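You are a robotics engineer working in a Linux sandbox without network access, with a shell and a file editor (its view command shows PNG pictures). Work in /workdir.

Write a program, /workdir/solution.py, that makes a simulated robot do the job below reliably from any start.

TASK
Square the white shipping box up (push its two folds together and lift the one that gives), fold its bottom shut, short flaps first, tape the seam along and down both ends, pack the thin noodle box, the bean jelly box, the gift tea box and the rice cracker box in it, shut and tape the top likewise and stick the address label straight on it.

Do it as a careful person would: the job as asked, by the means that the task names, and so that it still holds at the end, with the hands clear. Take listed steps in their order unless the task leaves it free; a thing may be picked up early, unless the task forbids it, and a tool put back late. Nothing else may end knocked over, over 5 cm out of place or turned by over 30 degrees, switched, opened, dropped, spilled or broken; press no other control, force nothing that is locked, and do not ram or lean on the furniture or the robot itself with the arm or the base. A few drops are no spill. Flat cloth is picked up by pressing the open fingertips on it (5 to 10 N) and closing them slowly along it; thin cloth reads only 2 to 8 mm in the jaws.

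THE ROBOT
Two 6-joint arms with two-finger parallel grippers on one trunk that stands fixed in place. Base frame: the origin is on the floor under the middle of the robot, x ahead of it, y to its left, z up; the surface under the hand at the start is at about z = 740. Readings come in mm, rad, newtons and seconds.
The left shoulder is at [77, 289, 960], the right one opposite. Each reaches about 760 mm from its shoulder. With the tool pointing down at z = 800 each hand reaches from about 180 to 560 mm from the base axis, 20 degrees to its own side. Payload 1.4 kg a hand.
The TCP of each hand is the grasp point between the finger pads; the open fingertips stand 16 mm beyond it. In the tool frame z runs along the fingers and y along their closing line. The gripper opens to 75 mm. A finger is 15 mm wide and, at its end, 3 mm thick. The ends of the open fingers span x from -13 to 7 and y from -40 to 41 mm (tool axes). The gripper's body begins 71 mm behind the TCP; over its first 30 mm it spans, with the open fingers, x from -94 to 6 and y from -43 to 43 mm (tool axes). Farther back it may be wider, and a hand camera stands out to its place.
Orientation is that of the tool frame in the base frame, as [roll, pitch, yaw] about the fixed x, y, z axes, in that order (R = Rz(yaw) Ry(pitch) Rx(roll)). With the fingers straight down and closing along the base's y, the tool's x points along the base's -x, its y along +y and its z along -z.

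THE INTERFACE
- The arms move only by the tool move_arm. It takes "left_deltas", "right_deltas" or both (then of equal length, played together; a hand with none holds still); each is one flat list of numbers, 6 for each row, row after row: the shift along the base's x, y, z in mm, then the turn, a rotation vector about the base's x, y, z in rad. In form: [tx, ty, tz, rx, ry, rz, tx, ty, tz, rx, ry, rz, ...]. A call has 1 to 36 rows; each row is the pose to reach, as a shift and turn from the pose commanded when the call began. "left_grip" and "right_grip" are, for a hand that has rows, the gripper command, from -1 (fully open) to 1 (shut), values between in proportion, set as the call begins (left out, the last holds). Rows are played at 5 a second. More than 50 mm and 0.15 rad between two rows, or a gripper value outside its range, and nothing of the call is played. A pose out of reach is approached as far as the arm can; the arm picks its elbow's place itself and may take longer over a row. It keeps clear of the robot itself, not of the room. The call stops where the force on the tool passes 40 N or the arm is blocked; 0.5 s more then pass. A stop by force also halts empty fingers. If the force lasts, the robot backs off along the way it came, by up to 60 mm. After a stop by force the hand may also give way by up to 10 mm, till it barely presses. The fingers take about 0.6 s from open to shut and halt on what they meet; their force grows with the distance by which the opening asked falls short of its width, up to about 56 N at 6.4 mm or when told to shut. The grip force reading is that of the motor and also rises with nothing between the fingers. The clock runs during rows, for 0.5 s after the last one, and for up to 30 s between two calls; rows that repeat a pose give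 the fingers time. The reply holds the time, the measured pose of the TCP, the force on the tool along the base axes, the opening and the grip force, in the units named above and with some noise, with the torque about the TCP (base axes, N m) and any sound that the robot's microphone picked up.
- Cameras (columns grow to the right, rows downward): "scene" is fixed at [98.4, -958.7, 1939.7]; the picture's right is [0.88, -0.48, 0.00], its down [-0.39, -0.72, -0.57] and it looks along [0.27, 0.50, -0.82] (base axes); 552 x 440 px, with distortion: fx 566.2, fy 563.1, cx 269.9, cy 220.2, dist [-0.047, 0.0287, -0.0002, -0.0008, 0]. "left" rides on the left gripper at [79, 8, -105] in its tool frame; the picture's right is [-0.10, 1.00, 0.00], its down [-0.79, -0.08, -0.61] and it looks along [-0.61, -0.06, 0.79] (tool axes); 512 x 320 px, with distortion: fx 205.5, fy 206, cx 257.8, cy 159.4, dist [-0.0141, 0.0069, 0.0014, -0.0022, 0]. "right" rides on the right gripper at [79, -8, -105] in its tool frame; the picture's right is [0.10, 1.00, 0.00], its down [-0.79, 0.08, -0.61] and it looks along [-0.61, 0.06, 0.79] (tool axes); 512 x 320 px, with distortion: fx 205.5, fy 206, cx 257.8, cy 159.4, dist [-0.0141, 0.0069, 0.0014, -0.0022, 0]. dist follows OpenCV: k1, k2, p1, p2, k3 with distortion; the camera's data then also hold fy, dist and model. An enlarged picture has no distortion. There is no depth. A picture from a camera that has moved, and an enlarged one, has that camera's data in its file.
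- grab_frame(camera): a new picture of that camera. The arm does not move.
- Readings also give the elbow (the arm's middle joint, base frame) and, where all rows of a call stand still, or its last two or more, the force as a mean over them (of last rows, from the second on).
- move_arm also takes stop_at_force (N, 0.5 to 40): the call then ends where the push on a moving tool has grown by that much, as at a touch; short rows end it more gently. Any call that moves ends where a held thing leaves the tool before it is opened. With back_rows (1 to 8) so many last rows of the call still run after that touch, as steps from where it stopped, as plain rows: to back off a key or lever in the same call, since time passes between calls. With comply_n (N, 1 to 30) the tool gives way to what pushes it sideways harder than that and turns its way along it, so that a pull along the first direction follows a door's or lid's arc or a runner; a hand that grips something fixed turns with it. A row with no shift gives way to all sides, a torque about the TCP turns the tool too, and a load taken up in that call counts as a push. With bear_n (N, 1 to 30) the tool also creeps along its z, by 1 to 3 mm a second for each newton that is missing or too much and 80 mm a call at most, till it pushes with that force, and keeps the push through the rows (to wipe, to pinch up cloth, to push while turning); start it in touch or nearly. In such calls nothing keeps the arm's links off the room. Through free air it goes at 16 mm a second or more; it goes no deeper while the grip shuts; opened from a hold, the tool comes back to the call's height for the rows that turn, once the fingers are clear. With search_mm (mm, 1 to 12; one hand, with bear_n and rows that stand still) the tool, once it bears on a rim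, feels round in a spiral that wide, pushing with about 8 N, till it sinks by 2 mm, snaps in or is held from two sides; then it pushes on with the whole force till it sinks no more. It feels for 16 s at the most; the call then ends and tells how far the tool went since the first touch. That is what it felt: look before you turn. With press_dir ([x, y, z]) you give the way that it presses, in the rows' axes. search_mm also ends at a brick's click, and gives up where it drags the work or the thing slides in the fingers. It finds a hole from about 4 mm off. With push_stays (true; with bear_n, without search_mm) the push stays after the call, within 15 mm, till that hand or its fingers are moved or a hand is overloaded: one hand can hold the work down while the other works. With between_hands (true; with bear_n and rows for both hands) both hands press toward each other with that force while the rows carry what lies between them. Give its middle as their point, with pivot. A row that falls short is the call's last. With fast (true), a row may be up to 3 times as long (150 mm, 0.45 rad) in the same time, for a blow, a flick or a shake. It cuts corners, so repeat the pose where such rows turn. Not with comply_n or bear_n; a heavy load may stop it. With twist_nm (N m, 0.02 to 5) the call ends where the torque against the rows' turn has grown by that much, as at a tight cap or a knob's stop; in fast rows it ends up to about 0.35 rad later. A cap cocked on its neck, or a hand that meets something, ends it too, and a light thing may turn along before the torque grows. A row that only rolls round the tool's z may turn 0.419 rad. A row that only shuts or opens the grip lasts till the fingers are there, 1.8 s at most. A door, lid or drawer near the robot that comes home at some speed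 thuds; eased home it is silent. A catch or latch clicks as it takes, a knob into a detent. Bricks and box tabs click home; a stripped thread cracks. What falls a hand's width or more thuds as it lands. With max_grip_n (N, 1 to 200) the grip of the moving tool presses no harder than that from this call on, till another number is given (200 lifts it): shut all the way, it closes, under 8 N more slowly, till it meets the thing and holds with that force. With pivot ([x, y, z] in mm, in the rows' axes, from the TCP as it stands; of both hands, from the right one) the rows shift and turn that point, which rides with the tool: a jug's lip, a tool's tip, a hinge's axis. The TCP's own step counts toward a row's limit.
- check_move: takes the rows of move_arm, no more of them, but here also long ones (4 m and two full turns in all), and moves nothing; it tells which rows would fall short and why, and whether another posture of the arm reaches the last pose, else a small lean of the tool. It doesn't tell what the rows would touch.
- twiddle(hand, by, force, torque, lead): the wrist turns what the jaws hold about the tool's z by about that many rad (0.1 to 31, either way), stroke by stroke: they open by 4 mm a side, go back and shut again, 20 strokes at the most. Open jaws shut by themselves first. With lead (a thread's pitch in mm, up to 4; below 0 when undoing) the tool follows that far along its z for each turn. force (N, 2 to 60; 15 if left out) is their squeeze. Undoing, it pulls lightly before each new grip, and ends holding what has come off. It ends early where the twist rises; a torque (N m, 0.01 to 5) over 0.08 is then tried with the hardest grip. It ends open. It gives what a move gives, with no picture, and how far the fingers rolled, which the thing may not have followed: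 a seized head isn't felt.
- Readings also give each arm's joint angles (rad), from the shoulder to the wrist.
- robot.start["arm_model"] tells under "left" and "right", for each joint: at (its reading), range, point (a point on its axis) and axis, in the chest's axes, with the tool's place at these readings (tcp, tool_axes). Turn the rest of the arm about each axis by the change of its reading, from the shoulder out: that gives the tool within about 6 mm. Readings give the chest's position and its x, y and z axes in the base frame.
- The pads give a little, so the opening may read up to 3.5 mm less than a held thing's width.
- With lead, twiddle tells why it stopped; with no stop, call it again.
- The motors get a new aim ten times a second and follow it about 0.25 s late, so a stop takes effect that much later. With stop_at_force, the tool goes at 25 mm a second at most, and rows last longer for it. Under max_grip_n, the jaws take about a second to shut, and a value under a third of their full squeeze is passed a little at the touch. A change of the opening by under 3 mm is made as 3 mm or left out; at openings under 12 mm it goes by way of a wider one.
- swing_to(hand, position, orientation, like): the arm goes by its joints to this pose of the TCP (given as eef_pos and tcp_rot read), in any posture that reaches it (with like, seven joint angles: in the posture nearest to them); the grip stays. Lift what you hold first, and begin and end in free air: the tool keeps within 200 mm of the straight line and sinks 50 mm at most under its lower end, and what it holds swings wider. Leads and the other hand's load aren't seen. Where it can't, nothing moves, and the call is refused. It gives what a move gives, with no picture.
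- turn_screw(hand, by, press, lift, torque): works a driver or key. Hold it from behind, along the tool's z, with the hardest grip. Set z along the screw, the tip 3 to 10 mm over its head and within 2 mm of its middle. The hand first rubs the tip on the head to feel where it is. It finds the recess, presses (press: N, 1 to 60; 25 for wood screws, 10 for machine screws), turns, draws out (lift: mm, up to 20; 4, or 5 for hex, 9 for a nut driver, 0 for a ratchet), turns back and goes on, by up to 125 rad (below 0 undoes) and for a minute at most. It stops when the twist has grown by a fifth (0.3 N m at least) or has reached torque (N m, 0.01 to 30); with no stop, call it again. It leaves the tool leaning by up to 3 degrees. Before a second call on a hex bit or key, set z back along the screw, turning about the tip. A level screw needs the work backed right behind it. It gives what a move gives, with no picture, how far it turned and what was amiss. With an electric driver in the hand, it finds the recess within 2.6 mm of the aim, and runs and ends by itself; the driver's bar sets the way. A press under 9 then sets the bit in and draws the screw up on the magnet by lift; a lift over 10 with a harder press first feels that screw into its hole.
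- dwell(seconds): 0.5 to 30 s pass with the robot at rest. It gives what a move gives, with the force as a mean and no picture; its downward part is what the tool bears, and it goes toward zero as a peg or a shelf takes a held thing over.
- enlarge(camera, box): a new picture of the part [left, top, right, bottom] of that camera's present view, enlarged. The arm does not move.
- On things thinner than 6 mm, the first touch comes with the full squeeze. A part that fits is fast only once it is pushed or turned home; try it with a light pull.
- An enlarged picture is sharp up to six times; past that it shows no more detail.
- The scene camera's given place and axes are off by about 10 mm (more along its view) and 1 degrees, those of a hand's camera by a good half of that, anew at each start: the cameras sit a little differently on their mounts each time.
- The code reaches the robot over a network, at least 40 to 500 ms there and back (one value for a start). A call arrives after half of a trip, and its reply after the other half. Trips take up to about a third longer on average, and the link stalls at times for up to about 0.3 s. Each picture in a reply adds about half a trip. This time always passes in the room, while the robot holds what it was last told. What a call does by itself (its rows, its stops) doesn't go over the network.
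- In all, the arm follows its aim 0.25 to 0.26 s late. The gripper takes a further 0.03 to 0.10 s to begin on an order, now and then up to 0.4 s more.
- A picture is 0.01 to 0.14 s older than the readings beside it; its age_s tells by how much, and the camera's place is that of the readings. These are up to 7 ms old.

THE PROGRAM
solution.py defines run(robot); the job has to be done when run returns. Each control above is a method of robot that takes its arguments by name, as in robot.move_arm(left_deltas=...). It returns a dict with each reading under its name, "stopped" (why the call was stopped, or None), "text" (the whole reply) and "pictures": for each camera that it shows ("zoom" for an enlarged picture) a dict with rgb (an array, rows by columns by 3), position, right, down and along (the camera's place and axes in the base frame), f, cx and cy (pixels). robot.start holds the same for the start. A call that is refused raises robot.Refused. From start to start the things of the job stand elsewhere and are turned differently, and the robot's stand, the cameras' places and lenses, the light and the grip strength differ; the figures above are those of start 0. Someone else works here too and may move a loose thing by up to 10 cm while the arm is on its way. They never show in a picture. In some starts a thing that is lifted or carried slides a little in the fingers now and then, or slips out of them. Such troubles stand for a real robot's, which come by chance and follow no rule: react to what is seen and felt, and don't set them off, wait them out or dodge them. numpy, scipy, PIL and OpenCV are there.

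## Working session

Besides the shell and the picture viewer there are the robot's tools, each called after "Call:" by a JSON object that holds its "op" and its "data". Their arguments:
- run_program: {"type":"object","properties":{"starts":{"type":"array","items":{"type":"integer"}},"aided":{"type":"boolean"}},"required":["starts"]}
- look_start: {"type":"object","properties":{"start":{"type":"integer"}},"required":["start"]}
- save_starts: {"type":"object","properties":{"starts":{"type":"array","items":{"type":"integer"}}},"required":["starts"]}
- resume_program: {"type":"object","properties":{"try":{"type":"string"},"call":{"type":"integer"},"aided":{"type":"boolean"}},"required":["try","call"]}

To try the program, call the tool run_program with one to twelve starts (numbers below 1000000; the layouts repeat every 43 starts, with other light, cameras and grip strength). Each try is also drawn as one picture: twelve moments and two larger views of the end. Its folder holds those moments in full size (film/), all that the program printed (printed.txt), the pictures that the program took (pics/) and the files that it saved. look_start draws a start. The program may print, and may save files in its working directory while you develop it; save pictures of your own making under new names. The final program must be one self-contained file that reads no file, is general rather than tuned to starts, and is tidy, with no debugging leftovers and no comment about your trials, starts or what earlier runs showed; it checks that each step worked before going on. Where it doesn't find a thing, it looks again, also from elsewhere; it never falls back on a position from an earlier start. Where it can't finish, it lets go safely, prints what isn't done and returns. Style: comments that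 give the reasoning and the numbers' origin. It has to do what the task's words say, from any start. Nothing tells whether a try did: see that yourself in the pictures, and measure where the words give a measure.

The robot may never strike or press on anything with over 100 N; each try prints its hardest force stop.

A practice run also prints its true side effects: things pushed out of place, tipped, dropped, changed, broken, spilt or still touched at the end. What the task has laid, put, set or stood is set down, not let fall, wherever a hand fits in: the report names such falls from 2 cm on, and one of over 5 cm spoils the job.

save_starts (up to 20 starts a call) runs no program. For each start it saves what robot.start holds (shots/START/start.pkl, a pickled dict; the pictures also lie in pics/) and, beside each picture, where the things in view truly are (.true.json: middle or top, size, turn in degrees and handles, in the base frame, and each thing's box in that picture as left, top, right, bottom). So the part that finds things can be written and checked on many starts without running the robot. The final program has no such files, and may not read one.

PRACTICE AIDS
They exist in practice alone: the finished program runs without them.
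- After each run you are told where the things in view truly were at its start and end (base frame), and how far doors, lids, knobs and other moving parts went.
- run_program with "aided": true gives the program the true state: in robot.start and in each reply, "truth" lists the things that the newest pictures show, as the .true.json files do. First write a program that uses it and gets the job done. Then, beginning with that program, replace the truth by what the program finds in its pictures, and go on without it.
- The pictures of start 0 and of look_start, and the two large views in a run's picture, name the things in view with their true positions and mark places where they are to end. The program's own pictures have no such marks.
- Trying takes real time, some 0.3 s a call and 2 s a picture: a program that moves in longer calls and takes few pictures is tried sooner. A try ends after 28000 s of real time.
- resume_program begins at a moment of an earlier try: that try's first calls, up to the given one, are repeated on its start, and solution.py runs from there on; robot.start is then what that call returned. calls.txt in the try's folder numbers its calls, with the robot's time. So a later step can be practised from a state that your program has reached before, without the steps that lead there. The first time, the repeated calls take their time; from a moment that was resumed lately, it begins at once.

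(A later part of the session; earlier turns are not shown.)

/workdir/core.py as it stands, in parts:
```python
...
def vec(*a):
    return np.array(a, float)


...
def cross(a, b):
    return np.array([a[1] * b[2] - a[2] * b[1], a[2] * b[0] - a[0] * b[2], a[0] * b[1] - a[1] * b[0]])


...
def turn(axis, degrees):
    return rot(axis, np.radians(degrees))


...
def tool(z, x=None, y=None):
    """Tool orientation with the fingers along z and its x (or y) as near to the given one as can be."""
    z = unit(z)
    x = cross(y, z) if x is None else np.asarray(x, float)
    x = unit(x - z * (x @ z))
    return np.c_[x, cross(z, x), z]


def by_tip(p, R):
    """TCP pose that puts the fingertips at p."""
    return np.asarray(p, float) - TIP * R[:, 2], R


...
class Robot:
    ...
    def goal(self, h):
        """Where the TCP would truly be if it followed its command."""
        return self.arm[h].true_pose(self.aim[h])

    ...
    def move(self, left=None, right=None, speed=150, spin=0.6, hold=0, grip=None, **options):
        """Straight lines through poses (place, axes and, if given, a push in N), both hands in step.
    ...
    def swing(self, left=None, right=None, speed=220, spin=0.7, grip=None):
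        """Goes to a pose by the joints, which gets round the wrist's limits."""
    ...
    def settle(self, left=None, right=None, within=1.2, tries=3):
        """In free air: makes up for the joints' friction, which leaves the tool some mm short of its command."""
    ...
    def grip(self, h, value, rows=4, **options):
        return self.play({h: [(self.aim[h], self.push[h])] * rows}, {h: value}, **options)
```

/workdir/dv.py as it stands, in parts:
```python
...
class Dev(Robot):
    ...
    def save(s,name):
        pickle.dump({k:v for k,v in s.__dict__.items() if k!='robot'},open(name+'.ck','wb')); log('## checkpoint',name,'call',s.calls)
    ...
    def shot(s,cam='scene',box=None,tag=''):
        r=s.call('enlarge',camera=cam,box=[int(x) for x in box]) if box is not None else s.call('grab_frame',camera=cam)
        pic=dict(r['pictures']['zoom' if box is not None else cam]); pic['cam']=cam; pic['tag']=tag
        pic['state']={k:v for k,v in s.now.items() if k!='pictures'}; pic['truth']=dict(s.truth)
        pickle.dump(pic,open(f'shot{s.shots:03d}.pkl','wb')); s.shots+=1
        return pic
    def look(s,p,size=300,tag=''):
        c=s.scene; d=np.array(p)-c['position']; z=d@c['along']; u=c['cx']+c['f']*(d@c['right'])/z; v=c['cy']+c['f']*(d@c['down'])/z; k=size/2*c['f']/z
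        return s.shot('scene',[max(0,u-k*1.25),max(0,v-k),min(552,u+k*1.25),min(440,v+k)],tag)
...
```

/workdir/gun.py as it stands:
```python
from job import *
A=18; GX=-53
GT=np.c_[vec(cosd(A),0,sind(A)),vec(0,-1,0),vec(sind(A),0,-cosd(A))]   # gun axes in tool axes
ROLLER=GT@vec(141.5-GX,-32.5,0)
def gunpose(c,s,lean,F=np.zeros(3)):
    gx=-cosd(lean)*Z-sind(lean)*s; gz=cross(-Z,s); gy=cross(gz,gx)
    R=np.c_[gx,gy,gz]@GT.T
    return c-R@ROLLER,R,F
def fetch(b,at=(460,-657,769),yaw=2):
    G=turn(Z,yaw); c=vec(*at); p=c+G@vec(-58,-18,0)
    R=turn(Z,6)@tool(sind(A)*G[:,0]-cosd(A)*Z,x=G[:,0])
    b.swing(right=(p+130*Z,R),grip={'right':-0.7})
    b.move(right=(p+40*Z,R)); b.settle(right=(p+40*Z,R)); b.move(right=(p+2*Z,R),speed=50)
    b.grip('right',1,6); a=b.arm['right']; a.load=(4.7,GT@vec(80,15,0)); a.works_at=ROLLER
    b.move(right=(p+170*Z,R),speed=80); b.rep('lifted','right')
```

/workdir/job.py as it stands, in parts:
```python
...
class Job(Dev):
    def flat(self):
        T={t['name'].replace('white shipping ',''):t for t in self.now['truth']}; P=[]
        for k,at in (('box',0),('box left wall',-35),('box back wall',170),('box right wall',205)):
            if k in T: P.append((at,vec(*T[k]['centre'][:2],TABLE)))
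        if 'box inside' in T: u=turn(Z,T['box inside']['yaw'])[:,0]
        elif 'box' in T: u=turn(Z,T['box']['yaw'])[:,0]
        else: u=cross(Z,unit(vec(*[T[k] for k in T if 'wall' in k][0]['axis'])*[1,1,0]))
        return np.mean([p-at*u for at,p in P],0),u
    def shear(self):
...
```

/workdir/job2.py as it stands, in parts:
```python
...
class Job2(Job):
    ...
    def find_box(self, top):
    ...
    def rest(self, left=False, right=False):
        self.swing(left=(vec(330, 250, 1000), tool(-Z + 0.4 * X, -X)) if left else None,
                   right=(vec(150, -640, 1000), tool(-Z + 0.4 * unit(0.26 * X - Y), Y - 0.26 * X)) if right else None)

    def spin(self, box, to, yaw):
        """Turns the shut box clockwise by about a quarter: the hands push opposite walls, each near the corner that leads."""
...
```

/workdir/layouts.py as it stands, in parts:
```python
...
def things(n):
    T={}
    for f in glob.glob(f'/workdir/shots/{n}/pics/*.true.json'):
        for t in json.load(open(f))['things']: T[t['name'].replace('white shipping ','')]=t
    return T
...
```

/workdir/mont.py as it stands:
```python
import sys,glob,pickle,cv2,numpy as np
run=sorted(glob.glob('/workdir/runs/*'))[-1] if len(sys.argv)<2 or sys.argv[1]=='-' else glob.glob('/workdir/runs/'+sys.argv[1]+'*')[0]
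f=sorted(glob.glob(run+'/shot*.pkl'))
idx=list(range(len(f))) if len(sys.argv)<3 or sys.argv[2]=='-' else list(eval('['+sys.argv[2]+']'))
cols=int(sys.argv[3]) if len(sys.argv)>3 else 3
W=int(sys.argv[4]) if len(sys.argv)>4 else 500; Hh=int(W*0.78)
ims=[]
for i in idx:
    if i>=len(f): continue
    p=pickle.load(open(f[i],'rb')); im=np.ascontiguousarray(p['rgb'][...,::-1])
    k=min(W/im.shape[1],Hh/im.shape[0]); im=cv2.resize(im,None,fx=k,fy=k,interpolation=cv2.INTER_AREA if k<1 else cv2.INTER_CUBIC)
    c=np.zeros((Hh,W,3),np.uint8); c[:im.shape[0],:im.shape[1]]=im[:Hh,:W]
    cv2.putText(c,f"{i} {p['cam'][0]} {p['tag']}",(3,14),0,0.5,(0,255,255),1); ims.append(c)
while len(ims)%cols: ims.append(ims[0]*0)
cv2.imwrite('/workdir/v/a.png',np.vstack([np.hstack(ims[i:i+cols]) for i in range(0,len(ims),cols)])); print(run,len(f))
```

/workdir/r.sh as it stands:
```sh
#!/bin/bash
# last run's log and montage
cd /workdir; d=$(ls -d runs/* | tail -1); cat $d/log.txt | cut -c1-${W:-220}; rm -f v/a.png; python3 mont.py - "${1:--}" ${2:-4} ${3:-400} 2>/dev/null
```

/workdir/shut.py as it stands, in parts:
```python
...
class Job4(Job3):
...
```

Call:
{"op": "resume_program", "data": {"try": "057_start0", "call": 488, "aided": true}}

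```text
start 0: the program crashed; ended at 948 s after 4 calls; force stops 0; side effects: none; picture: runs/061_start0/film.png
truly, at the start (base frame, mm): white shipping box middle [407.0, -203.0, 742.0], turned -99.0 degrees; thin noodle box middle [559.0, 148.0, 754.0], turned -15.0 degrees; white shipping box inside top [363.0, -196.0, 828.0], turned -99.0 degrees; bean jelly box middle [393.0, -26.0, 755.0], turned -8.0 degrees; gift tea box middle [407.0, 55.0, 760.0], turned -1.0 degrees; rice cracker box middle [396.0, 154.0, 760.0], turned -90.0 degrees; address label middle [597.0, -10.0, 815.0], turned -67.0 degrees; white shipping box left bottom flap middle [324.0, -154.0, 749.0], turned to 0.0 degrees (shut 90.0, open 0.0); white shipping box front bottom flap middle [315.0, -188.0, 742.0], turned to 0.0 degrees (shut 90.0, open 0.0); white shipping box left wall middle [413.0, -168.0, 749.0], turned to 2.0 degrees (shut 90.0, open 0.0); white shipping box back bottom flap middle [287.0, -355.0, 752.0], turned to 0.0 degrees (shut 90.0, open 0.0); white shipping box back wall middle [380.0, -371.0, 752.0], turned to 178.0 degrees (shut 90.0, open 0.0); white shipping box left top flap middle [502.0, -183.0, 749.0], turned to 0.0 degrees (shut 90.0, open 0.0); white shipping box front top flap middle [500.0, -218.0, 742.0], turned to 0.0 degrees (shut 90.0, open 0.0); white shipping box right bottom flap middle [285.0, -391.0, 745.0], turned to -0.0 degrees (shut 90.0, open 0.0); white shipping box right wall middle [374.0, -405.0, 745.0], turned to 2.0 degrees (shut 90.0, open 0.0)
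truly, at the end (base frame, mm): white shipping box middle [395.0, -337.0, 792.0], turned 178.0 degrees; address label middle [597.0, -10.0, 815.0], turned -67.0 degrees; blue tape gun middle [460.0, -657.0, 769.0], turned 12.0 degrees; label feeder middle [621.0, 1.0, 777.0], turned -67.0 degrees
truly, parts that move: white shipping box left bottom flap turns from 90 (shut) to 0 (open) degrees: 0 at the start, 0 to 0 on the way, 0 at the end; white shipping box front bottom flap turns from 90 (shut) to 0 (open) degrees: 0 at the start, 0 to 0 on the way, 0 at the end; white shipping box left wall turns from 90 (shut) to 0 (open) degrees: 2 at the start, 2 to 89.8 on the way, 89.8 at the end; white shipping box back bottom flap turns from 90 (shut) to 0 (open) degrees: 0 at the start, 0 to 0 on the way, 0 at the end; white shipping box back wall turns from 90 (shut) to 0 (open) degrees: 178 at the start, 90.2 to 178 on the way, 90.2 at the end; white shipping box left top flap turns from 90 (shut) to 0 (open) degrees: 0 at the start, 0 to 90 on the way, 90 at the end; white shipping box front top flap turns from 90 (shut) to 0 (open) degrees: 0 at the start, 0 to 90.2 on the way, 90.2 at the end; white shipping box right bottom flap turns from 90 (shut) to 0 (open) degrees: -0 at the start, -0 to -0 on the way, -0 at the end
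Traceback (most recent call last):
  File "solution.py", line 8, in run
    b.spin(box,vec(400,-250,740),84); b.rest(True,True); box=b.find_box(104.5); b.save('along')
                                                             ~~~~~~~~~~^^^^^^^
  File "/workdir/job2.py", line 32, in find_box
    else: c, u = vec(*T['box inside']['top']), turn(Z, T['box inside']['yaw'])[:, 0]
                      ~^^^^^^^^^^^^^^
KeyError: 'box inside'
```

```bash
cd /workdir && python3 - <<'E'
s=open('job2.py').read()
s=s.replace("        else: c, u = vec(*T['box inside']['top'])","""        elif 'box' in T:
            u = turn(Z, T['box']['yaw'])[:, 0]; c = min((P('box') + k * 87 * cross(Z, u) for k in (1, -1)), key=lambda c: np.hypot(c[0] - 400, c[1] + 250))
        else: c, u = vec(*T['box inside']['top'])""")
open('job2.py','w').write(s)
s=open('solution.py').read()
s=s.replace("b.spin(box,vec(400,-250,740),84); b.rest(True,True); box=b.find_box(104.5); b.save('along')","b.spin(box,vec(400,-250,740),84); b.rest(True,True); box=b.find_box(104.5); b.save('along')")
open('solution.py','w').write(s)
E
python3 dry.py 2>&1 | tail -3
```

```text
dry ok
```

Call:
{"op": "resume_program", "data": {"try": "057_start0", "call": 488, "aided": true}}

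```text
start 0: the program ran to its end; ended at 975 s after 22 calls; force stops 0; side effects: gift label is still touched; picture: runs/062_start0/film.png
truly, at the start (base frame, mm): white shipping box middle [407.0, -203.0, 742.0], turned -99.0 degrees; thin noodle box middle [559.0, 148.0, 754.0], turned -15.0 degrees; white shipping box inside top [363.0, -196.0, 828.0], turned -99.0 degrees; bean jelly box middle [393.0, -26.0, 755.0], turned -8.0 degrees; gift tea box middle [407.0, 55.0, 760.0], turned -1.0 degrees; rice cracker box middle [396.0, 154.0, 760.0], turned -90.0 degrees; address label middle [597.0, -10.0, 815.0], turned -67.0 degrees; white shipping box left bottom flap middle [324.0, -154.0, 749.0], turned to 0.0 degrees (shut 90.0, open 0.0); white shipping box front bottom flap middle [315.0, -188.0, 742.0], turned to 0.0 degrees (shut 90.0, open 0.0); white shipping box left wall middle [413.0, -168.0, 749.0], turned to 2.0 degrees (shut 90.0, open 0.0); white shipping box back bottom flap middle [287.0, -355.0, 752.0], turned to 0.0 degrees (shut 90.0, open 0.0); white shipping box back wall middle [380.0, -371.0, 752.0], turned to 178.0 degrees (shut 90.0, open 0.0); white shipping box left top flap middle [502.0, -183.0, 749.0], turned to 0.0 degrees (shut 90.0, open 0.0); white shipping box front top flap middle [500.0, -218.0, 742.0], turned to 0.0 degrees (shut 90.0, open 0.0); white shipping box right bottom flap middle [285.0, -391.0, 745.0], turned to -0.0 degrees (shut 90.0, open 0.0); white shipping box right wall middle [374.0, -405.0, 745.0], turned to 2.0 degrees (shut 90.0, open 0.0)
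truly, at the end (base frame, mm): white shipping box middle [396.0, -337.0, 792.0], turned 178.0 degrees; address label middle [391.0, -205.0, 883.0], turned -92.0 degrees; white shipping box back top flap middle [400.0, -207.0, 843.0], turned to 90.3 degrees (shut 90.0, open 0.0); white shipping box right top flap middle [320.0, -248.0, 839.0], turned to 90.0 degrees (shut 90.0, open 0.0); white shipping box front top flap middle [397.0, -294.0, 843.0], turned to 90.2 degrees (shut 90.0, open 0.0); white shipping box back wall middle [401.0, -164.0, 792.0], turned to 90.2 degrees (shut 90.0, open 0.0); white shipping box right wall middle [277.0, -246.0, 792.0], turned to 89.8 degrees (shut 90.0, open 0.0); white shipping box left top flap middle [477.0, -253.0, 839.0], turned to 90.0 degrees (shut 90.0, open 0.0); white shipping box left wall middle [520.0, -254.0, 792.0], turned to 89.8 degrees (shut 90.0, open 0.0); label feeder middle [621.0, 1.0, 777.0], turned -67.0 degrees; blue tape gun middle [460.0, -657.0, 769.0], turned 12.0 degrees
truly, parts that move: white shipping box left bottom flap turns from 90 (shut) to 0 (open) degrees: 0 at the start, 0 to 0 on the way, 0 at the end; white shipping box front bottom flap turns from 90 (shut) to 0 (open) degrees: 0 at the start, 0 to 0 on the way, 0 at the end; white shipping box left wall turns from 90 (shut) to 0 (open) degrees: 2 at the start, 2 to 89.8 on the way, 89.8 at the end; white shipping box back bottom flap turns from 90 (shut) to 0 (open) degrees: 0 at the start, 0 to 90 on the way, 90 at the end; white shipping box back wall turns from 90 (shut) to 0 (open) degrees: 178 at the start, 90.2 to 178 on the way, 90.2 at the end; white shipping box left top flap turns from 90 (shut) to 0 (open) degrees: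 0 at the start, 0 to 90 on the way, 90 at the end; white shipping box front top flap turns from 90 (shut) to 0 (open) degrees: 0 at the start, 0 to 90.2 on the way, 90.2 at the end; white shipping box right bottom flap turns from 90 (shut) to 0 (open) degrees: -0 at the start, -0 to -0 on the way, -0 at the end
```

```bash
cd /workdir && W=200 ./r.sh 1,2,3,4,5,6,7,8 4 480
```

```text
spin by -101.89999999999998
   ang   ('box', [396.0, -337.0, 792.0], 178.0, 90)
   box [ 399.  -250.1  792. ] 178.0
## checkpoint along call 492
open t=958.0 l tip=[558.5 -27.  814.5] e=[-1.2 -3.6  2.6] er=[-0.1  0.1 -0.3] F=[ 1.5 -2.3 -1.2] g=30.1
    [([597.0, -10.0, 815.0], -67.0, 0, [814.0, 816.0]), ([621.0, 1.0, 777.0], -67.0, 0, [740.0, 815.0])]
shut t=965.8 l tip=[560.4 -25.5 820.7] e=[ 0.6 -2.2  8.4] er=[-0.3 -1.   0.2] F=[-1.4  0.1  1.5] g=0.7
    [([598.0, -9.0, 820.0], -67.0, 0, [815.0, 825.0]), ([621.0, 1.0, 777.0], -67.0, 0, [740.0, 815.0])]
## checkpoint grip call 502
peel t=968.2 l tip=[550.4 -29.3 827. ] e=[ 1.3  1.  -2.1] er=[ 0.3 -0.  -0.1] F=[ 6.2 -3.7 -5.9] g=0.3
    [([589.0, -11.0, 823.0], -68.0, 7, [815.0, 831.0]), ([621.0, 1.0, 777.0], -67.0, 0, [740.0, 815.0])]
off t=971.9 l tip=[505.7 -48.5 885.4] e=[ 0.7  0.5 -1.2] er=[ 0.3  0.  -0.1] F=[-0.1  0.8  0.3] g=0.3
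    [([540.0, -33.0, 863.0], -68.0, 31, [838.0, 889.0]), ([621.0, 1.0, 777.0], -67.0, 0, [740.0, 815.0])]
over t=974.2 l tip=[ 359.6 -205.3  909.6] e=[ 1.   1.1 -4.8] er=[0.8 0.1 0.3] F=[-0.5  2.9 -2.6] g=0.3
    [([391.0, -205.0, 883.0], -92.0, 38, [850.0, 916.0]), ([621.0, 1.0, 777.0], -67.0, 0, [740.0, 815.0])]
## checkpoint over call 510
/workdir/runs/062_start0 9
```

View /workdir/v/a.png

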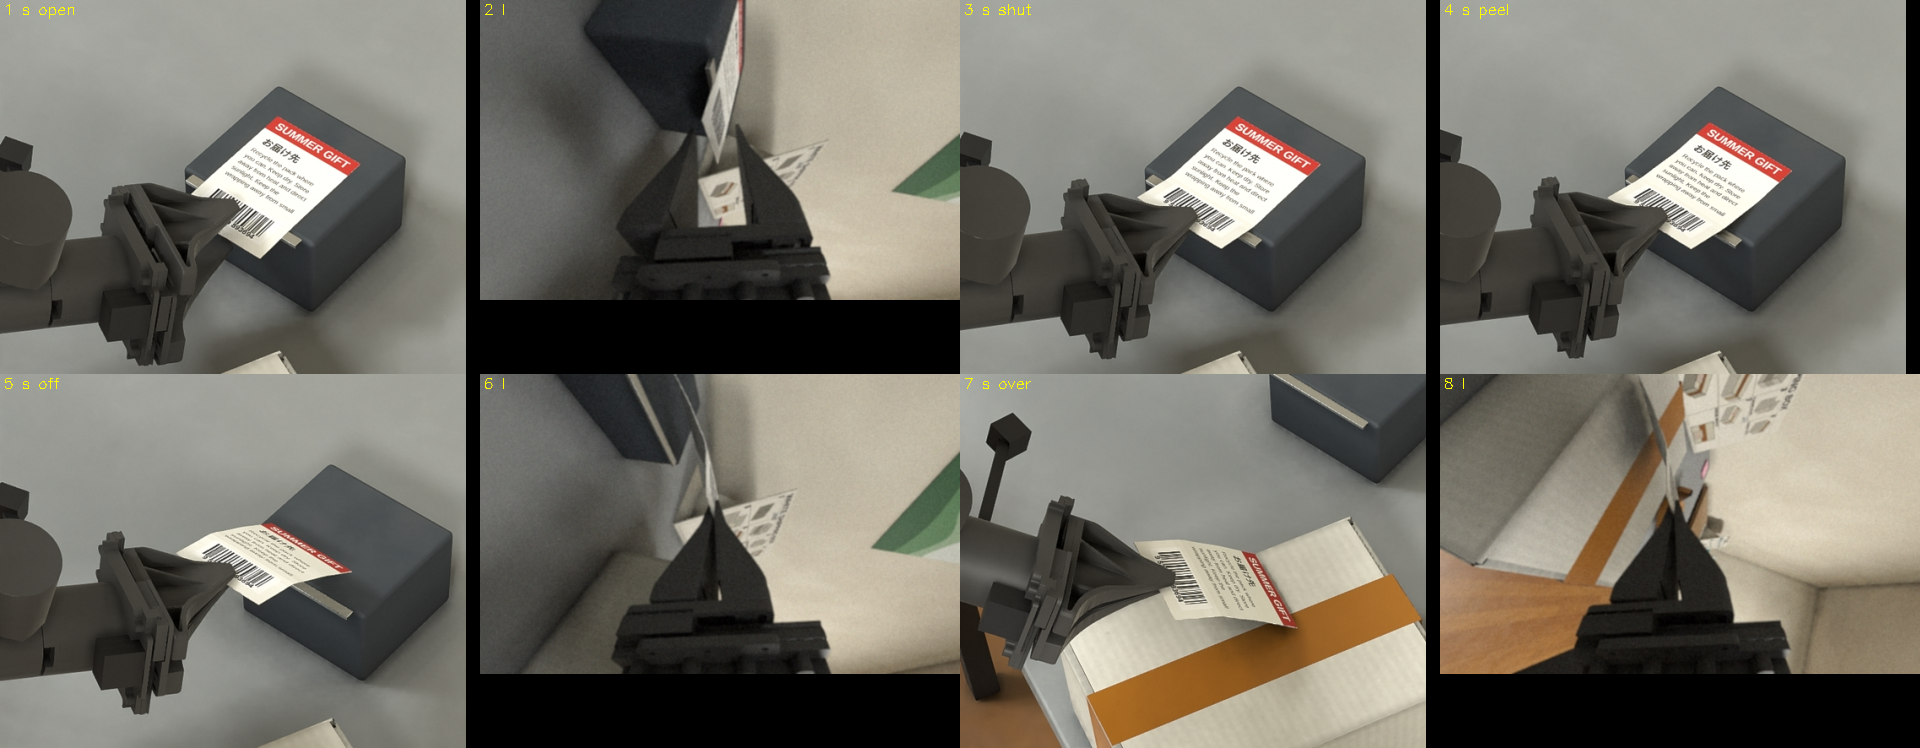

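```bash
cd /workdir; cat > solution.py <<'E'
import sys; sys.path.insert(0,'/workdir')
from shut import *
def pinch(tip,a,slant,pitch):
    d=turn(Z,slant)@a
    return by_tip(tip,turn(cross(Z,a),pitch)@tool(d,cross(Z,d)))
def run(robot):
    b=Job4(robot,'/workdir/runs/062_start0/over.ck'); a=turn(Z,-2)[:,0]; w=cross(Z,a); mid=vec(399,-250,740+104.5)+42*w
    def rep(tag):
        b.look(mid,260,tag); b.rep(tag); log('   ',[(t['centre'],t['yaw'],t.get('tilt'),t.get('foot_top_z')) for t in b.now['truth'] if 'address' in t['name']])
    at=lambda along,up,pitch=25: pinch(mid+along*a+up*Z,a,-30,pitch)
    R=tool(-Z+0.2*a,-a)
    dab=lambda along,up,push=0,across=0: (*by_tip(mid+along*a+up*Z+across*w,R),-push*Z)
    b.move(left=at(-22,72)); b.settle(left=at(-22,72))
    b.move(left=[at(-22,58),at(-32,40)],speed=30); rep('touch')
    b.move(left=[at(-38,25),at(-41,12)],speed=30); rep('laid'); b.shot('left')
    b.swing(right=dab(45,70)[:2],grip={'right':-0.3})
    for along in (45,15): b.move(right=[dab(along,12),dab(along,0,6),dab(along,0,6),dab(along,12)],speed=60)
    b.move(right=[dab(5,12),dab(5,0,6)],speed=60); rep('pressed'); b.save('pressed')
    b.grip('left',0.75); rep('open'); b.shot('left')
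    d=b.goal('left')[1][:,2]; p,RR=b.goal('left')
    b.move(left=(p-45*d+5*Z,RR),speed=25); rep('out'); b.shot('left')
    b.move(left=(p-80*d+60*Z,RR)); b.rest(left=True)
    b.move(right=[dab(5,12),dab(-20,12),dab(-20,0,6),dab(-20,12),dab(-47,14),dab(-47,0,6),dab(-47,0,6),dab(-47,60)],speed=60); b.rest(right=True); rep('done'); b.find_box(104.5); b.save('label')
def DRY():
    Job2.look=lambda s,*a:s.now.update(truth=[]); Job2.find_box=lambda s,t:Box((400,-250),X,t)
E
python3 dry.py 2>&1 | tail -3
```

```text
dry ok
```

Call:
{"op": "resume_program", "data": {"try": "062_start0", "call": 510, "aided": true}}

```text
start 0: the program ran to its end; ended at 1017 s after 25 calls; force stops 0; side effects: none; picture: runs/063_start0/film.png
truly, at the start (base frame, mm): white shipping box middle [407.0, -203.0, 742.0], turned -99.0 degrees; thin noodle box middle [559.0, 148.0, 754.0], turned -15.0 degrees; white shipping box inside top [363.0, -196.0, 828.0], turned -99.0 degrees; bean jelly box middle [393.0, -26.0, 755.0], turned -8.0 degrees; gift tea box middle [407.0, 55.0, 760.0], turned -1.0 degrees; rice cracker box middle [396.0, 154.0, 760.0], turned -90.0 degrees; address label middle [597.0, -10.0, 815.0], turned -67.0 degrees; white shipping box left bottom flap middle [324.0, -154.0, 749.0], turned to 0.0 degrees (shut 90.0, open 0.0); white shipping box front bottom flap middle [315.0, -188.0, 742.0], turned to 0.0 degrees (shut 90.0, open 0.0); white shipping box left wall middle [413.0, -168.0, 749.0], turned to 2.0 degrees (shut 90.0, open 0.0); white shipping box back bottom flap middle [287.0, -355.0, 752.0], turned to 0.0 degrees (shut 90.0, open 0.0); white shipping box back wall middle [380.0, -371.0, 752.0], turned to 178.0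 degrees (shut 90.0, open 0.0); white shipping box left top flap middle [502.0, -183.0, 749.0], turned to 0.0 degrees (shut 90.0, open 0.0); white shipping box front top flap middle [500.0, -218.0, 742.0], turned to 0.0 degrees (shut 90.0, open 0.0); white shipping box right bottom flap middle [285.0, -391.0, 745.0], turned to -0.0 degrees (shut 90.0, open 0.0); white shipping box right wall middle [374.0, -405.0, 745.0], turned to 2.0 degrees (shut 90.0, open 0.0)
truly, at the end (base frame, mm): white shipping box middle [395.0, -337.0, 792.0], turned 178.0 degrees; address label middle [400.0, -206.0, 845.0], turned -94.0 degrees; blue tape gun middle [460.0, -657.0, 769.0], turned 12.0 degrees; label feeder middle [621.0, 1.0, 777.0], turned -67.0 degrees
truly, parts that move: white shipping box left bottom flap turns from 90 (shut) to 0 (open) degrees: 0 at the start, 0 to 0 on the way, 0 at the end; white shipping box front bottom flap turns from 90 (shut) to 0 (open) degrees: 0 at the start, 0 to 0 on the way, 0 at the end; white shipping box left wall turns from 90 (shut) to 0 (open) degrees: 2 at the start, 2 to 89.8 on the way, 89.8 at the end; white shipping box back bottom flap turns from 90 (shut) to 0 (open) degrees: 0 at the start, 0 to 90 on the way, 90 at the end; white shipping box back wall turns from 90 (shut) to 0 (open) degrees: 178 at the start, 90.2 to 178 on the way, 90.2 at the end; white shipping box left top flap turns from 90 (shut) to 0 (open) degrees: 0 at the start, 0 to 90 on the way, 89.9 at the end; white shipping box front top flap turns from 90 (shut) to 0 (open) degrees: 0 at the start, 0 to 90.2 on the way, 90.2 at the end; white shipping box right bottom flap turns from 90 (shut) to 0 (open) degrees: -0 at the start, -0 to -0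 on the way, -0 at the end
```

```bash
cd /workdir && W=200 ./r.sh 0,1,2,3,5,6,7,8 4 480
```

```text
touch t=979.5 l tip=[ 369.2 -207.7  889.5] e=[ 0.8 -0.7  5. ] er=[ 0.  -0.2 -0.4] F=[-0.9  3.7  1.9] g=0.3
touch t=979.5 r tip=[ 152.2 -645.9  985.5] e=[ 0.7 -0.3  0.4] er=[-0.2  0.1 -0. ] F=[-0.4  0.  -0.8] g=0.0
    [([407.0, -207.0, 871.0], -93.0, 29, [845.0, 897.0])]
laid t=981.8 l tip=[ 360.5 -208.2  860.8] e=[ 1.1 -1.5  4.3] er=[ 0.1 -0.2 -0.5] F=[0.5 1.5 2. ] g=0.3
laid t=981.8 r tip=[ 152.2 -645.9  985.5] e=[ 0.7 -0.3  0.4] er=[-0.2  0.1 -0. ] F=[ 0.   0.8 -1. ] g=0.0
    [([403.0, -208.0, 857.0], -93.0, 9, [845.0, 869.0])]
pressed t=994.5 l tip=[ 359.5 -206.5  855. ] e=[ 0.1  0.1 -1.3] er=[ 0.5  0.6 -0.3] F=[ 0.7  0.  -1. ] g=0.7
pressed t=994.5 r tip=[ 401.3 -209.6  845.2] e=[-3.7 -1.3  0.7] er=[-0.3  1.  -0. ] F=[-2.4 -2.5  7.1] g=48.6
    [([402.0, -207.0, 853.0], -94.0, 1, [845.0, 862.0])]
## checkpoint pressed call 523
open t=996.5 l tip=[ 360.2 -206.7  858.2] e=[ 0.7 -0.2  1.8] er=[0.3 0.  0.2] F=[ 0.4 -0.2 -0.4] g=9.4
open t=996.5 r tip=[ 401.2 -209.3  845.2] e=[-3.8 -1.   0.7] er=[-0.2  1.   0. ] F=[ 0.9 -0.2  7.5] g=48.6
    [([402.0, -207.0, 853.0], -94.0, 0, [845.0, 862.0])]
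out t=999.9 l tip=[ 324.8 -185.2  877.1] e=[-0.2 -2.4 -0.9] er=[ 0.3 -0.1 -0.3] F=[ 0.1 -3.1 -0.7] g=9.4
out t=999.9 r tip=[ 400.6 -209.5  844.7] e=[-4.4 -1.2  0.3] er=[-0.2  1.1  0. ] F=[ 1.3 -0.6  7. ] g=48.6
    [([400.0, -206.0, 846.0], -94.0, 0, [845.0, 847.0])]
done t=1016.4 l tip=[337.1 248.6 985.2] e=[ 1.4 -1.4  0.1] er=[ 0.2  0.1 -0.2] F=[-0.3  0.  -1.5] g=9.4
done t=1016.4 r tip=[ 150.  -646.3  984.6] e=[-1.5 -0.7 -0.5] er=[ 0.1  0.  -0. ] F=[-0.4  4.7 -2.9] g=48.6
    [([400.0, -206.0, 845.0], -94.0, 0, [845.0, 846.0])]
   ang   ('box', [395.0, -337.0, 792.0], 178.0, 90)
   box [ 398.  -250.1  792. ] 178.0
## checkpoint label call 535
/workdir/runs/063_start0 10
```

View /workdir/v/a.png

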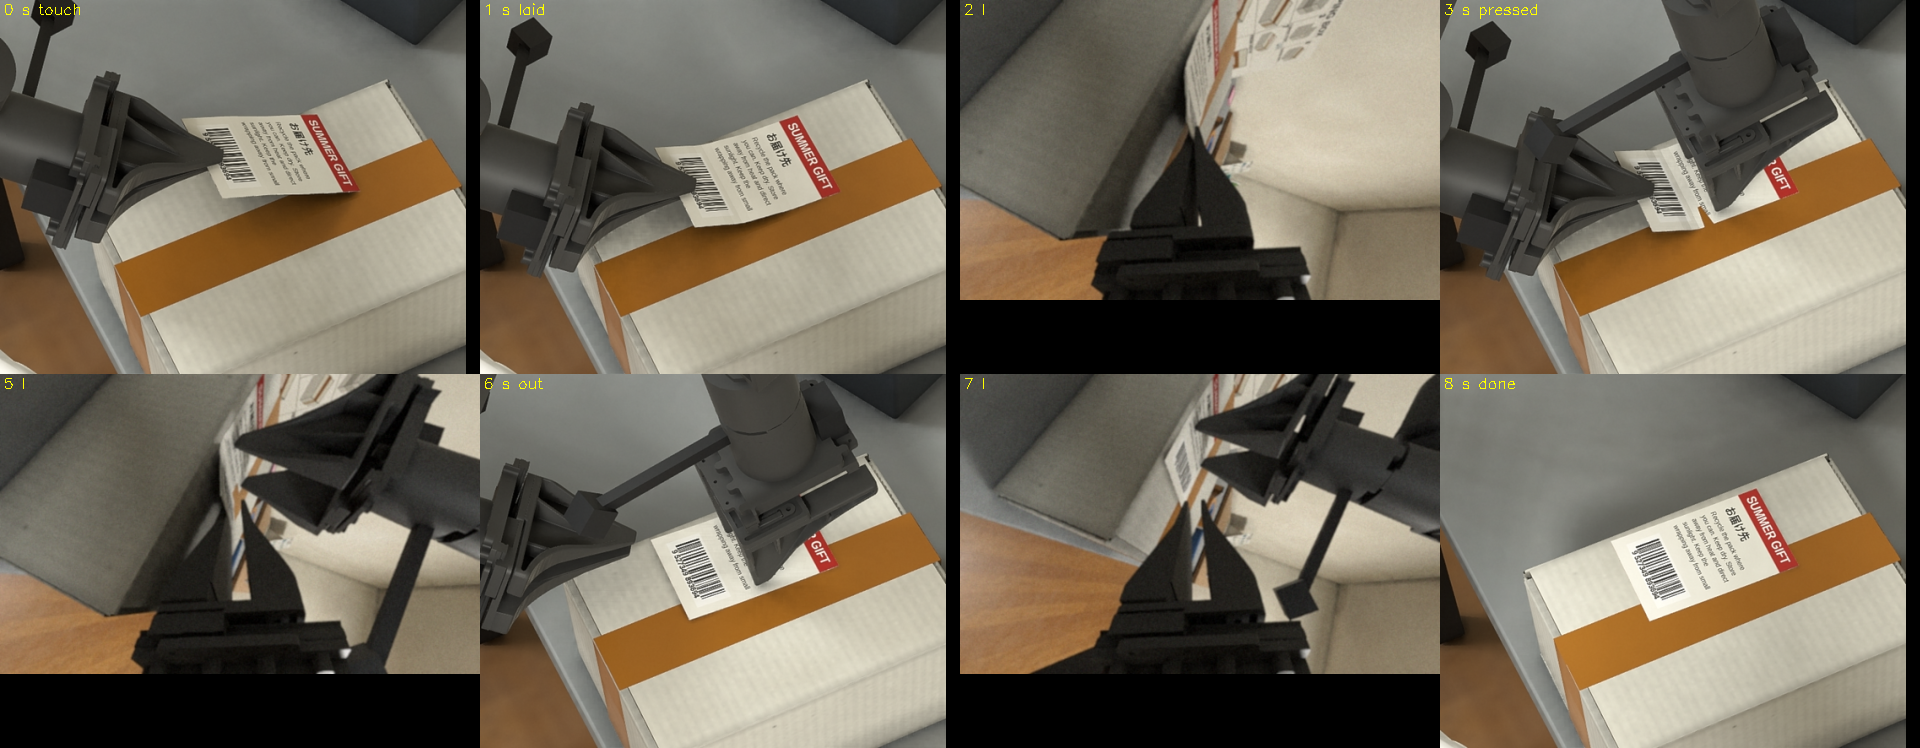

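```bash
cd /workdir && cp solution.py label_try.py
python3 - <<'E'
import cv2,numpy as np
ims=[cv2.imread(f'/workdir/shots/{n}/pics/000_scene.png') for n in range(20)]
print({i.shape for i in ims})
ims=[cv2.resize(i,(400,319),interpolation=cv2.INTER_AREA) for i in ims]
cv2.imwrite('/workdir/v/a.png',np.vstack([np.hstack(ims[i:i+5]) for i in range(0,20,5)]))
from layouts import *
print({k for n in range(20) for k in things(n) if 'flap' not in k and 'wall' not in k})
E
cat edge.py mkcal.py
```

```text
{(440, 552, 3)}
{'gift tea box', 'box inside', 'address label', 'thin noodle box', 'rice cracker box', 'label feeder', 'bean jelly box', 'box'}
from dev import *
import glob
from scipy.ndimage import map_coordinates, gaussian_filter
def camR(c): return Rot.from_matrix(np.c_[c['right'],c['down'],c['along']]).as_matrix()
def project(c,R,t,P):
    X=(P-t)@R; z=np.maximum(X[:,2],1); x=X[:,0]/z; y=X[:,1]/z
    if 'dist' in c:
        k1,k2,p1,p2,_=c['dist']; r2=np.minimum(x*x+y*y,4); k=1+k1*r2+k2*r2*r2
        x,y=x*k+2*p1*x*y+p2*(r2+2*x*x),y*k+p1*(r2+2*y*y)+2*p2*x*y
    return np.c_[c['cx']+c['f']*x,c['cy']+c.get('fy',c['f'])*y]
def flat_edges():
    """(p0,p1,inward) in carton frame: origin under the front wall's middle, u along, v to top flaps"""
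    S=[]; zl=lambda u:np.interp(u,[-120,50,290],[7.5,13.5,13.5])
    for sg in (-1,1):
        S+=[((-112,sg*133,zl(-112)),(42,sg*133,zl(42)),(0,-sg,0)),((58,sg*137,13.5),(282,sg*137,13.5),(0,-sg,0)),
            ((-117,sg*58,7.5),(-117,sg*128,7.5),(1,0,0)),((287,sg*58,13.5),(287,sg*132,13.5),(-1,0,0)),
            ((47,sg*58,13.5),(47,sg*128,13.5),(-1,0,0)),((53,sg*58,13.5),(53,sg*132,13.5),(1,0,0))]
    return S
def sample(S,step=10):
    P=[];T=[];N=[];I=[]
    for k,(a,b,n) in enumerate(S):
        a,b=np.array(a,float),np.array(b,float); m=max(2,int(np.linalg.norm(b-a)/step))
        for s in (np.arange(m)+.5)/m: P.append(a+(b-a)*s); T.append(unit(b-a)); N.append(n); I.append(k)
    return np.array(P),np.array(T),np.array(N,float),np.array(I)
def gripmask(c):
    m=np.zeros(c['rgb'].shape[:2],np.uint8)
    if c['cam']!='scene': cv2.fillPoly(m,[np.array([(253,122),(175,225),(165,258),(100,285),(100,320),(410,320),(410,285),(345,258),(335,225)])],1)
    return m
def search(c,g,mask,R,t,P,T,N,rng):
    uv=project(c,R,t,P); d=project(c,R,t,P+T)-uv; d/=np.linalg.norm(d,axis=1)[:,None]+1e-9
    n=np.c_[-d[:,1],d[:,0]]; n*=np.sign(((project(c,R,t,P+N)-uv)*n).sum(1))[:,None]
    s=np.arange(-rng-1,rng+1.01,.5); Q=uv[:,None]+s[None,:,None]*n[:,None]
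    prof=sum(map_coordinates(g,[(Q+k*d[:,None])[...,1],(Q+k*d[:,None])[...,0]],order=1,mode='nearest') for k in (-1.5,0,1.5))/3
    bad=map_coordinates(mask,[Q[...,1],Q[...,0]],order=0,mode='constant',cval=1)>0
    gr=prof[:,2:]-prof[:,:-2]; gr[bad[:,2:]|bad[:,:-2]]=0; ss=s[1:-1]
    j=np.argmax((gr*np.exp(-.5*(ss/rng)**2))[:,1:-1],1)+1; i=np.arange(len(P))
    a,b_,c_=gr[i,j-1],gr[i,j],gr[i,j+1]
    off=ss[j]+.5*np.clip(.5*(a-c_)/np.minimum(a-2*b_+c_,-1e-6),-1,1)
    ok=(b_>4)&((P-t)@R[:,2]>30)&~bad[:,len(s)//2-3:len(s)//2+4].any(1)
    return uv+off[:,None]*n,n,ok,b_
from scipy.optimize import least_squares
def fitpose(c,P,T,N,R0=None,t0=None,rngs=(25,18,12,8,5,3,2,2)):
    g=gaussian_filter(c['rgb'].astype(float).min(2),.6); mask=gripmask(c)
    R0=camR(c) if R0 is None else R0; t0=c['position'] if t0 is None else t0; x=np.zeros(6)
    pose=lambda x:(rv(x[3:]/300)@R0,t0+x[:3])
    for rng in rngs:
        m,n,ok,w=search(c,g,mask,*pose(x),P,T,N,rng)
        f=lambda x:np.r_[((project(c,*pose(x),P[ok])-m[ok])*n[ok]).sum(1),x/np.array([10,10,10,20,20,20])*rng/8]
        r=least_squares(f,x,loss='cauchy',f_scale=max(.4,rng/5)); x=r.x
    res=np.full(len(P),np.nan); res[ok]=f(x)[:-6]
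    return pose(x),res,(m,n,ok),r.jac
def load(run): return [pickle.load(open(f,'rb')) for f in sorted(glob.glob(f'/workdir/runs/{run}/shot*.pkl'))]
def cartonframe(c):
    T=c['truth']; t=T['box inside']; Rb=Rz(t['yaw'])
    return Rb,A(*t['top'][:2],740)+44.5*Rb[:,1]
if __name__=='__main__':
    from rect import rect
    S=load('007_start1'); P,T,N,I=sample(flat_edges()); Rb,O=cartonframe(S[0]); c=S[1]
    (R,t),res,_,_=fitpose(c,O+P@Rb.T,T@Rb.T,N@Rb.T)
    print(t-c['position'],np.degrees(logR(R@camR(c).T)),[round(np.nanmedian(res[I==k]),2) for k in range(I.max()+1)])
    c2=dict(c,position=t,right=R[:,0],down=R[:,1],along=R[:,2])
    cv2.imwrite('v/a.png',rect(c2,O+A(0,0,13.5),Rb[:,0],Rb[:,1],(-140,310),(-155,155),2.6))
    for run in ('007_start0','007_start1','007_start7'):
        S=load(run); Rb,O=cartonframe(S[0]); out=[]; RES=[]
        for c in S:
            (R,t),res,obs,J=fitpose(c,O+P@Rb.T,T@Rb.T,N@Rb.T)
            out.append((R,t,res,obs)); RES.append(res)
            if run=='007_start0': print(c['cam'][0],t-c['position'],np.degrees(logR(R@camR(c).T)),(np.abs(res)<1).sum(),np.isfinite(res).sum(),round(np.nanmedian(np.abs(res)),2))
        RES=np.array(RES); print([round(np.nanmedian(RES[:,I==k]),2) for k in range(I.max()+1)])
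        pickle.dump(out,open(f'runs/{run}/fit.pkl','wb'))
import pickle, numpy as np, core
from core import Arm, expm, vec
from edge import *
from calib import data
for n in (0,1,7):
    s0=pickle.load(open(f'shots/{n}/start.pkl','rb')); out={}
    for h in H:
        arm=Arm(s0['arm_model'][h],np.array(s0['chest position'])); D=data(f'007_start{n}',h)
        for d in D:
            st=d['c']['state']; p=np.array(st[h+'_eef_pos']); R=Rot.from_euler('xyz',st[h+'_tcp_rot']).as_matrix()
            d['q']=arm.solve((p,R),d['q'])[0]; d['sag']=arm.sag(d['q']); d['mp']=R.T@(d['c']['position']-p); d['mR']=R.T@d['R0']
        sig=np.r_[np.radians([1,1,1,3,3,3,.7,1.2]),2,2,2,5,5,7,np.radians([.5,.5,.5])]
        def cam(d,e):
            p,R=arm.true_pose(d['q'],e,d['sag']); return R@d['mR']@expm(e[14:17]),p+R@(d['mp']+d['mR']@e[11:14])
        f=lambda x:np.concatenate([((project(d['c'],*cam(d,x*sig),d['W'])-d['m'])*d['n']).sum(1)/3 for d in D]+[x])
        r=least_squares(f,np.zeros(17)); e=r.x*sig; out[h]=e
        print(n,h,np.degrees(e[:8]),e[8:14],np.degrees(e[14:]),'rms',3*np.sqrt(np.mean(r.fun[:-17]**2)).round(2))
    pickle.dump(out,open(f'cal{n}.pkl','wb'))
```

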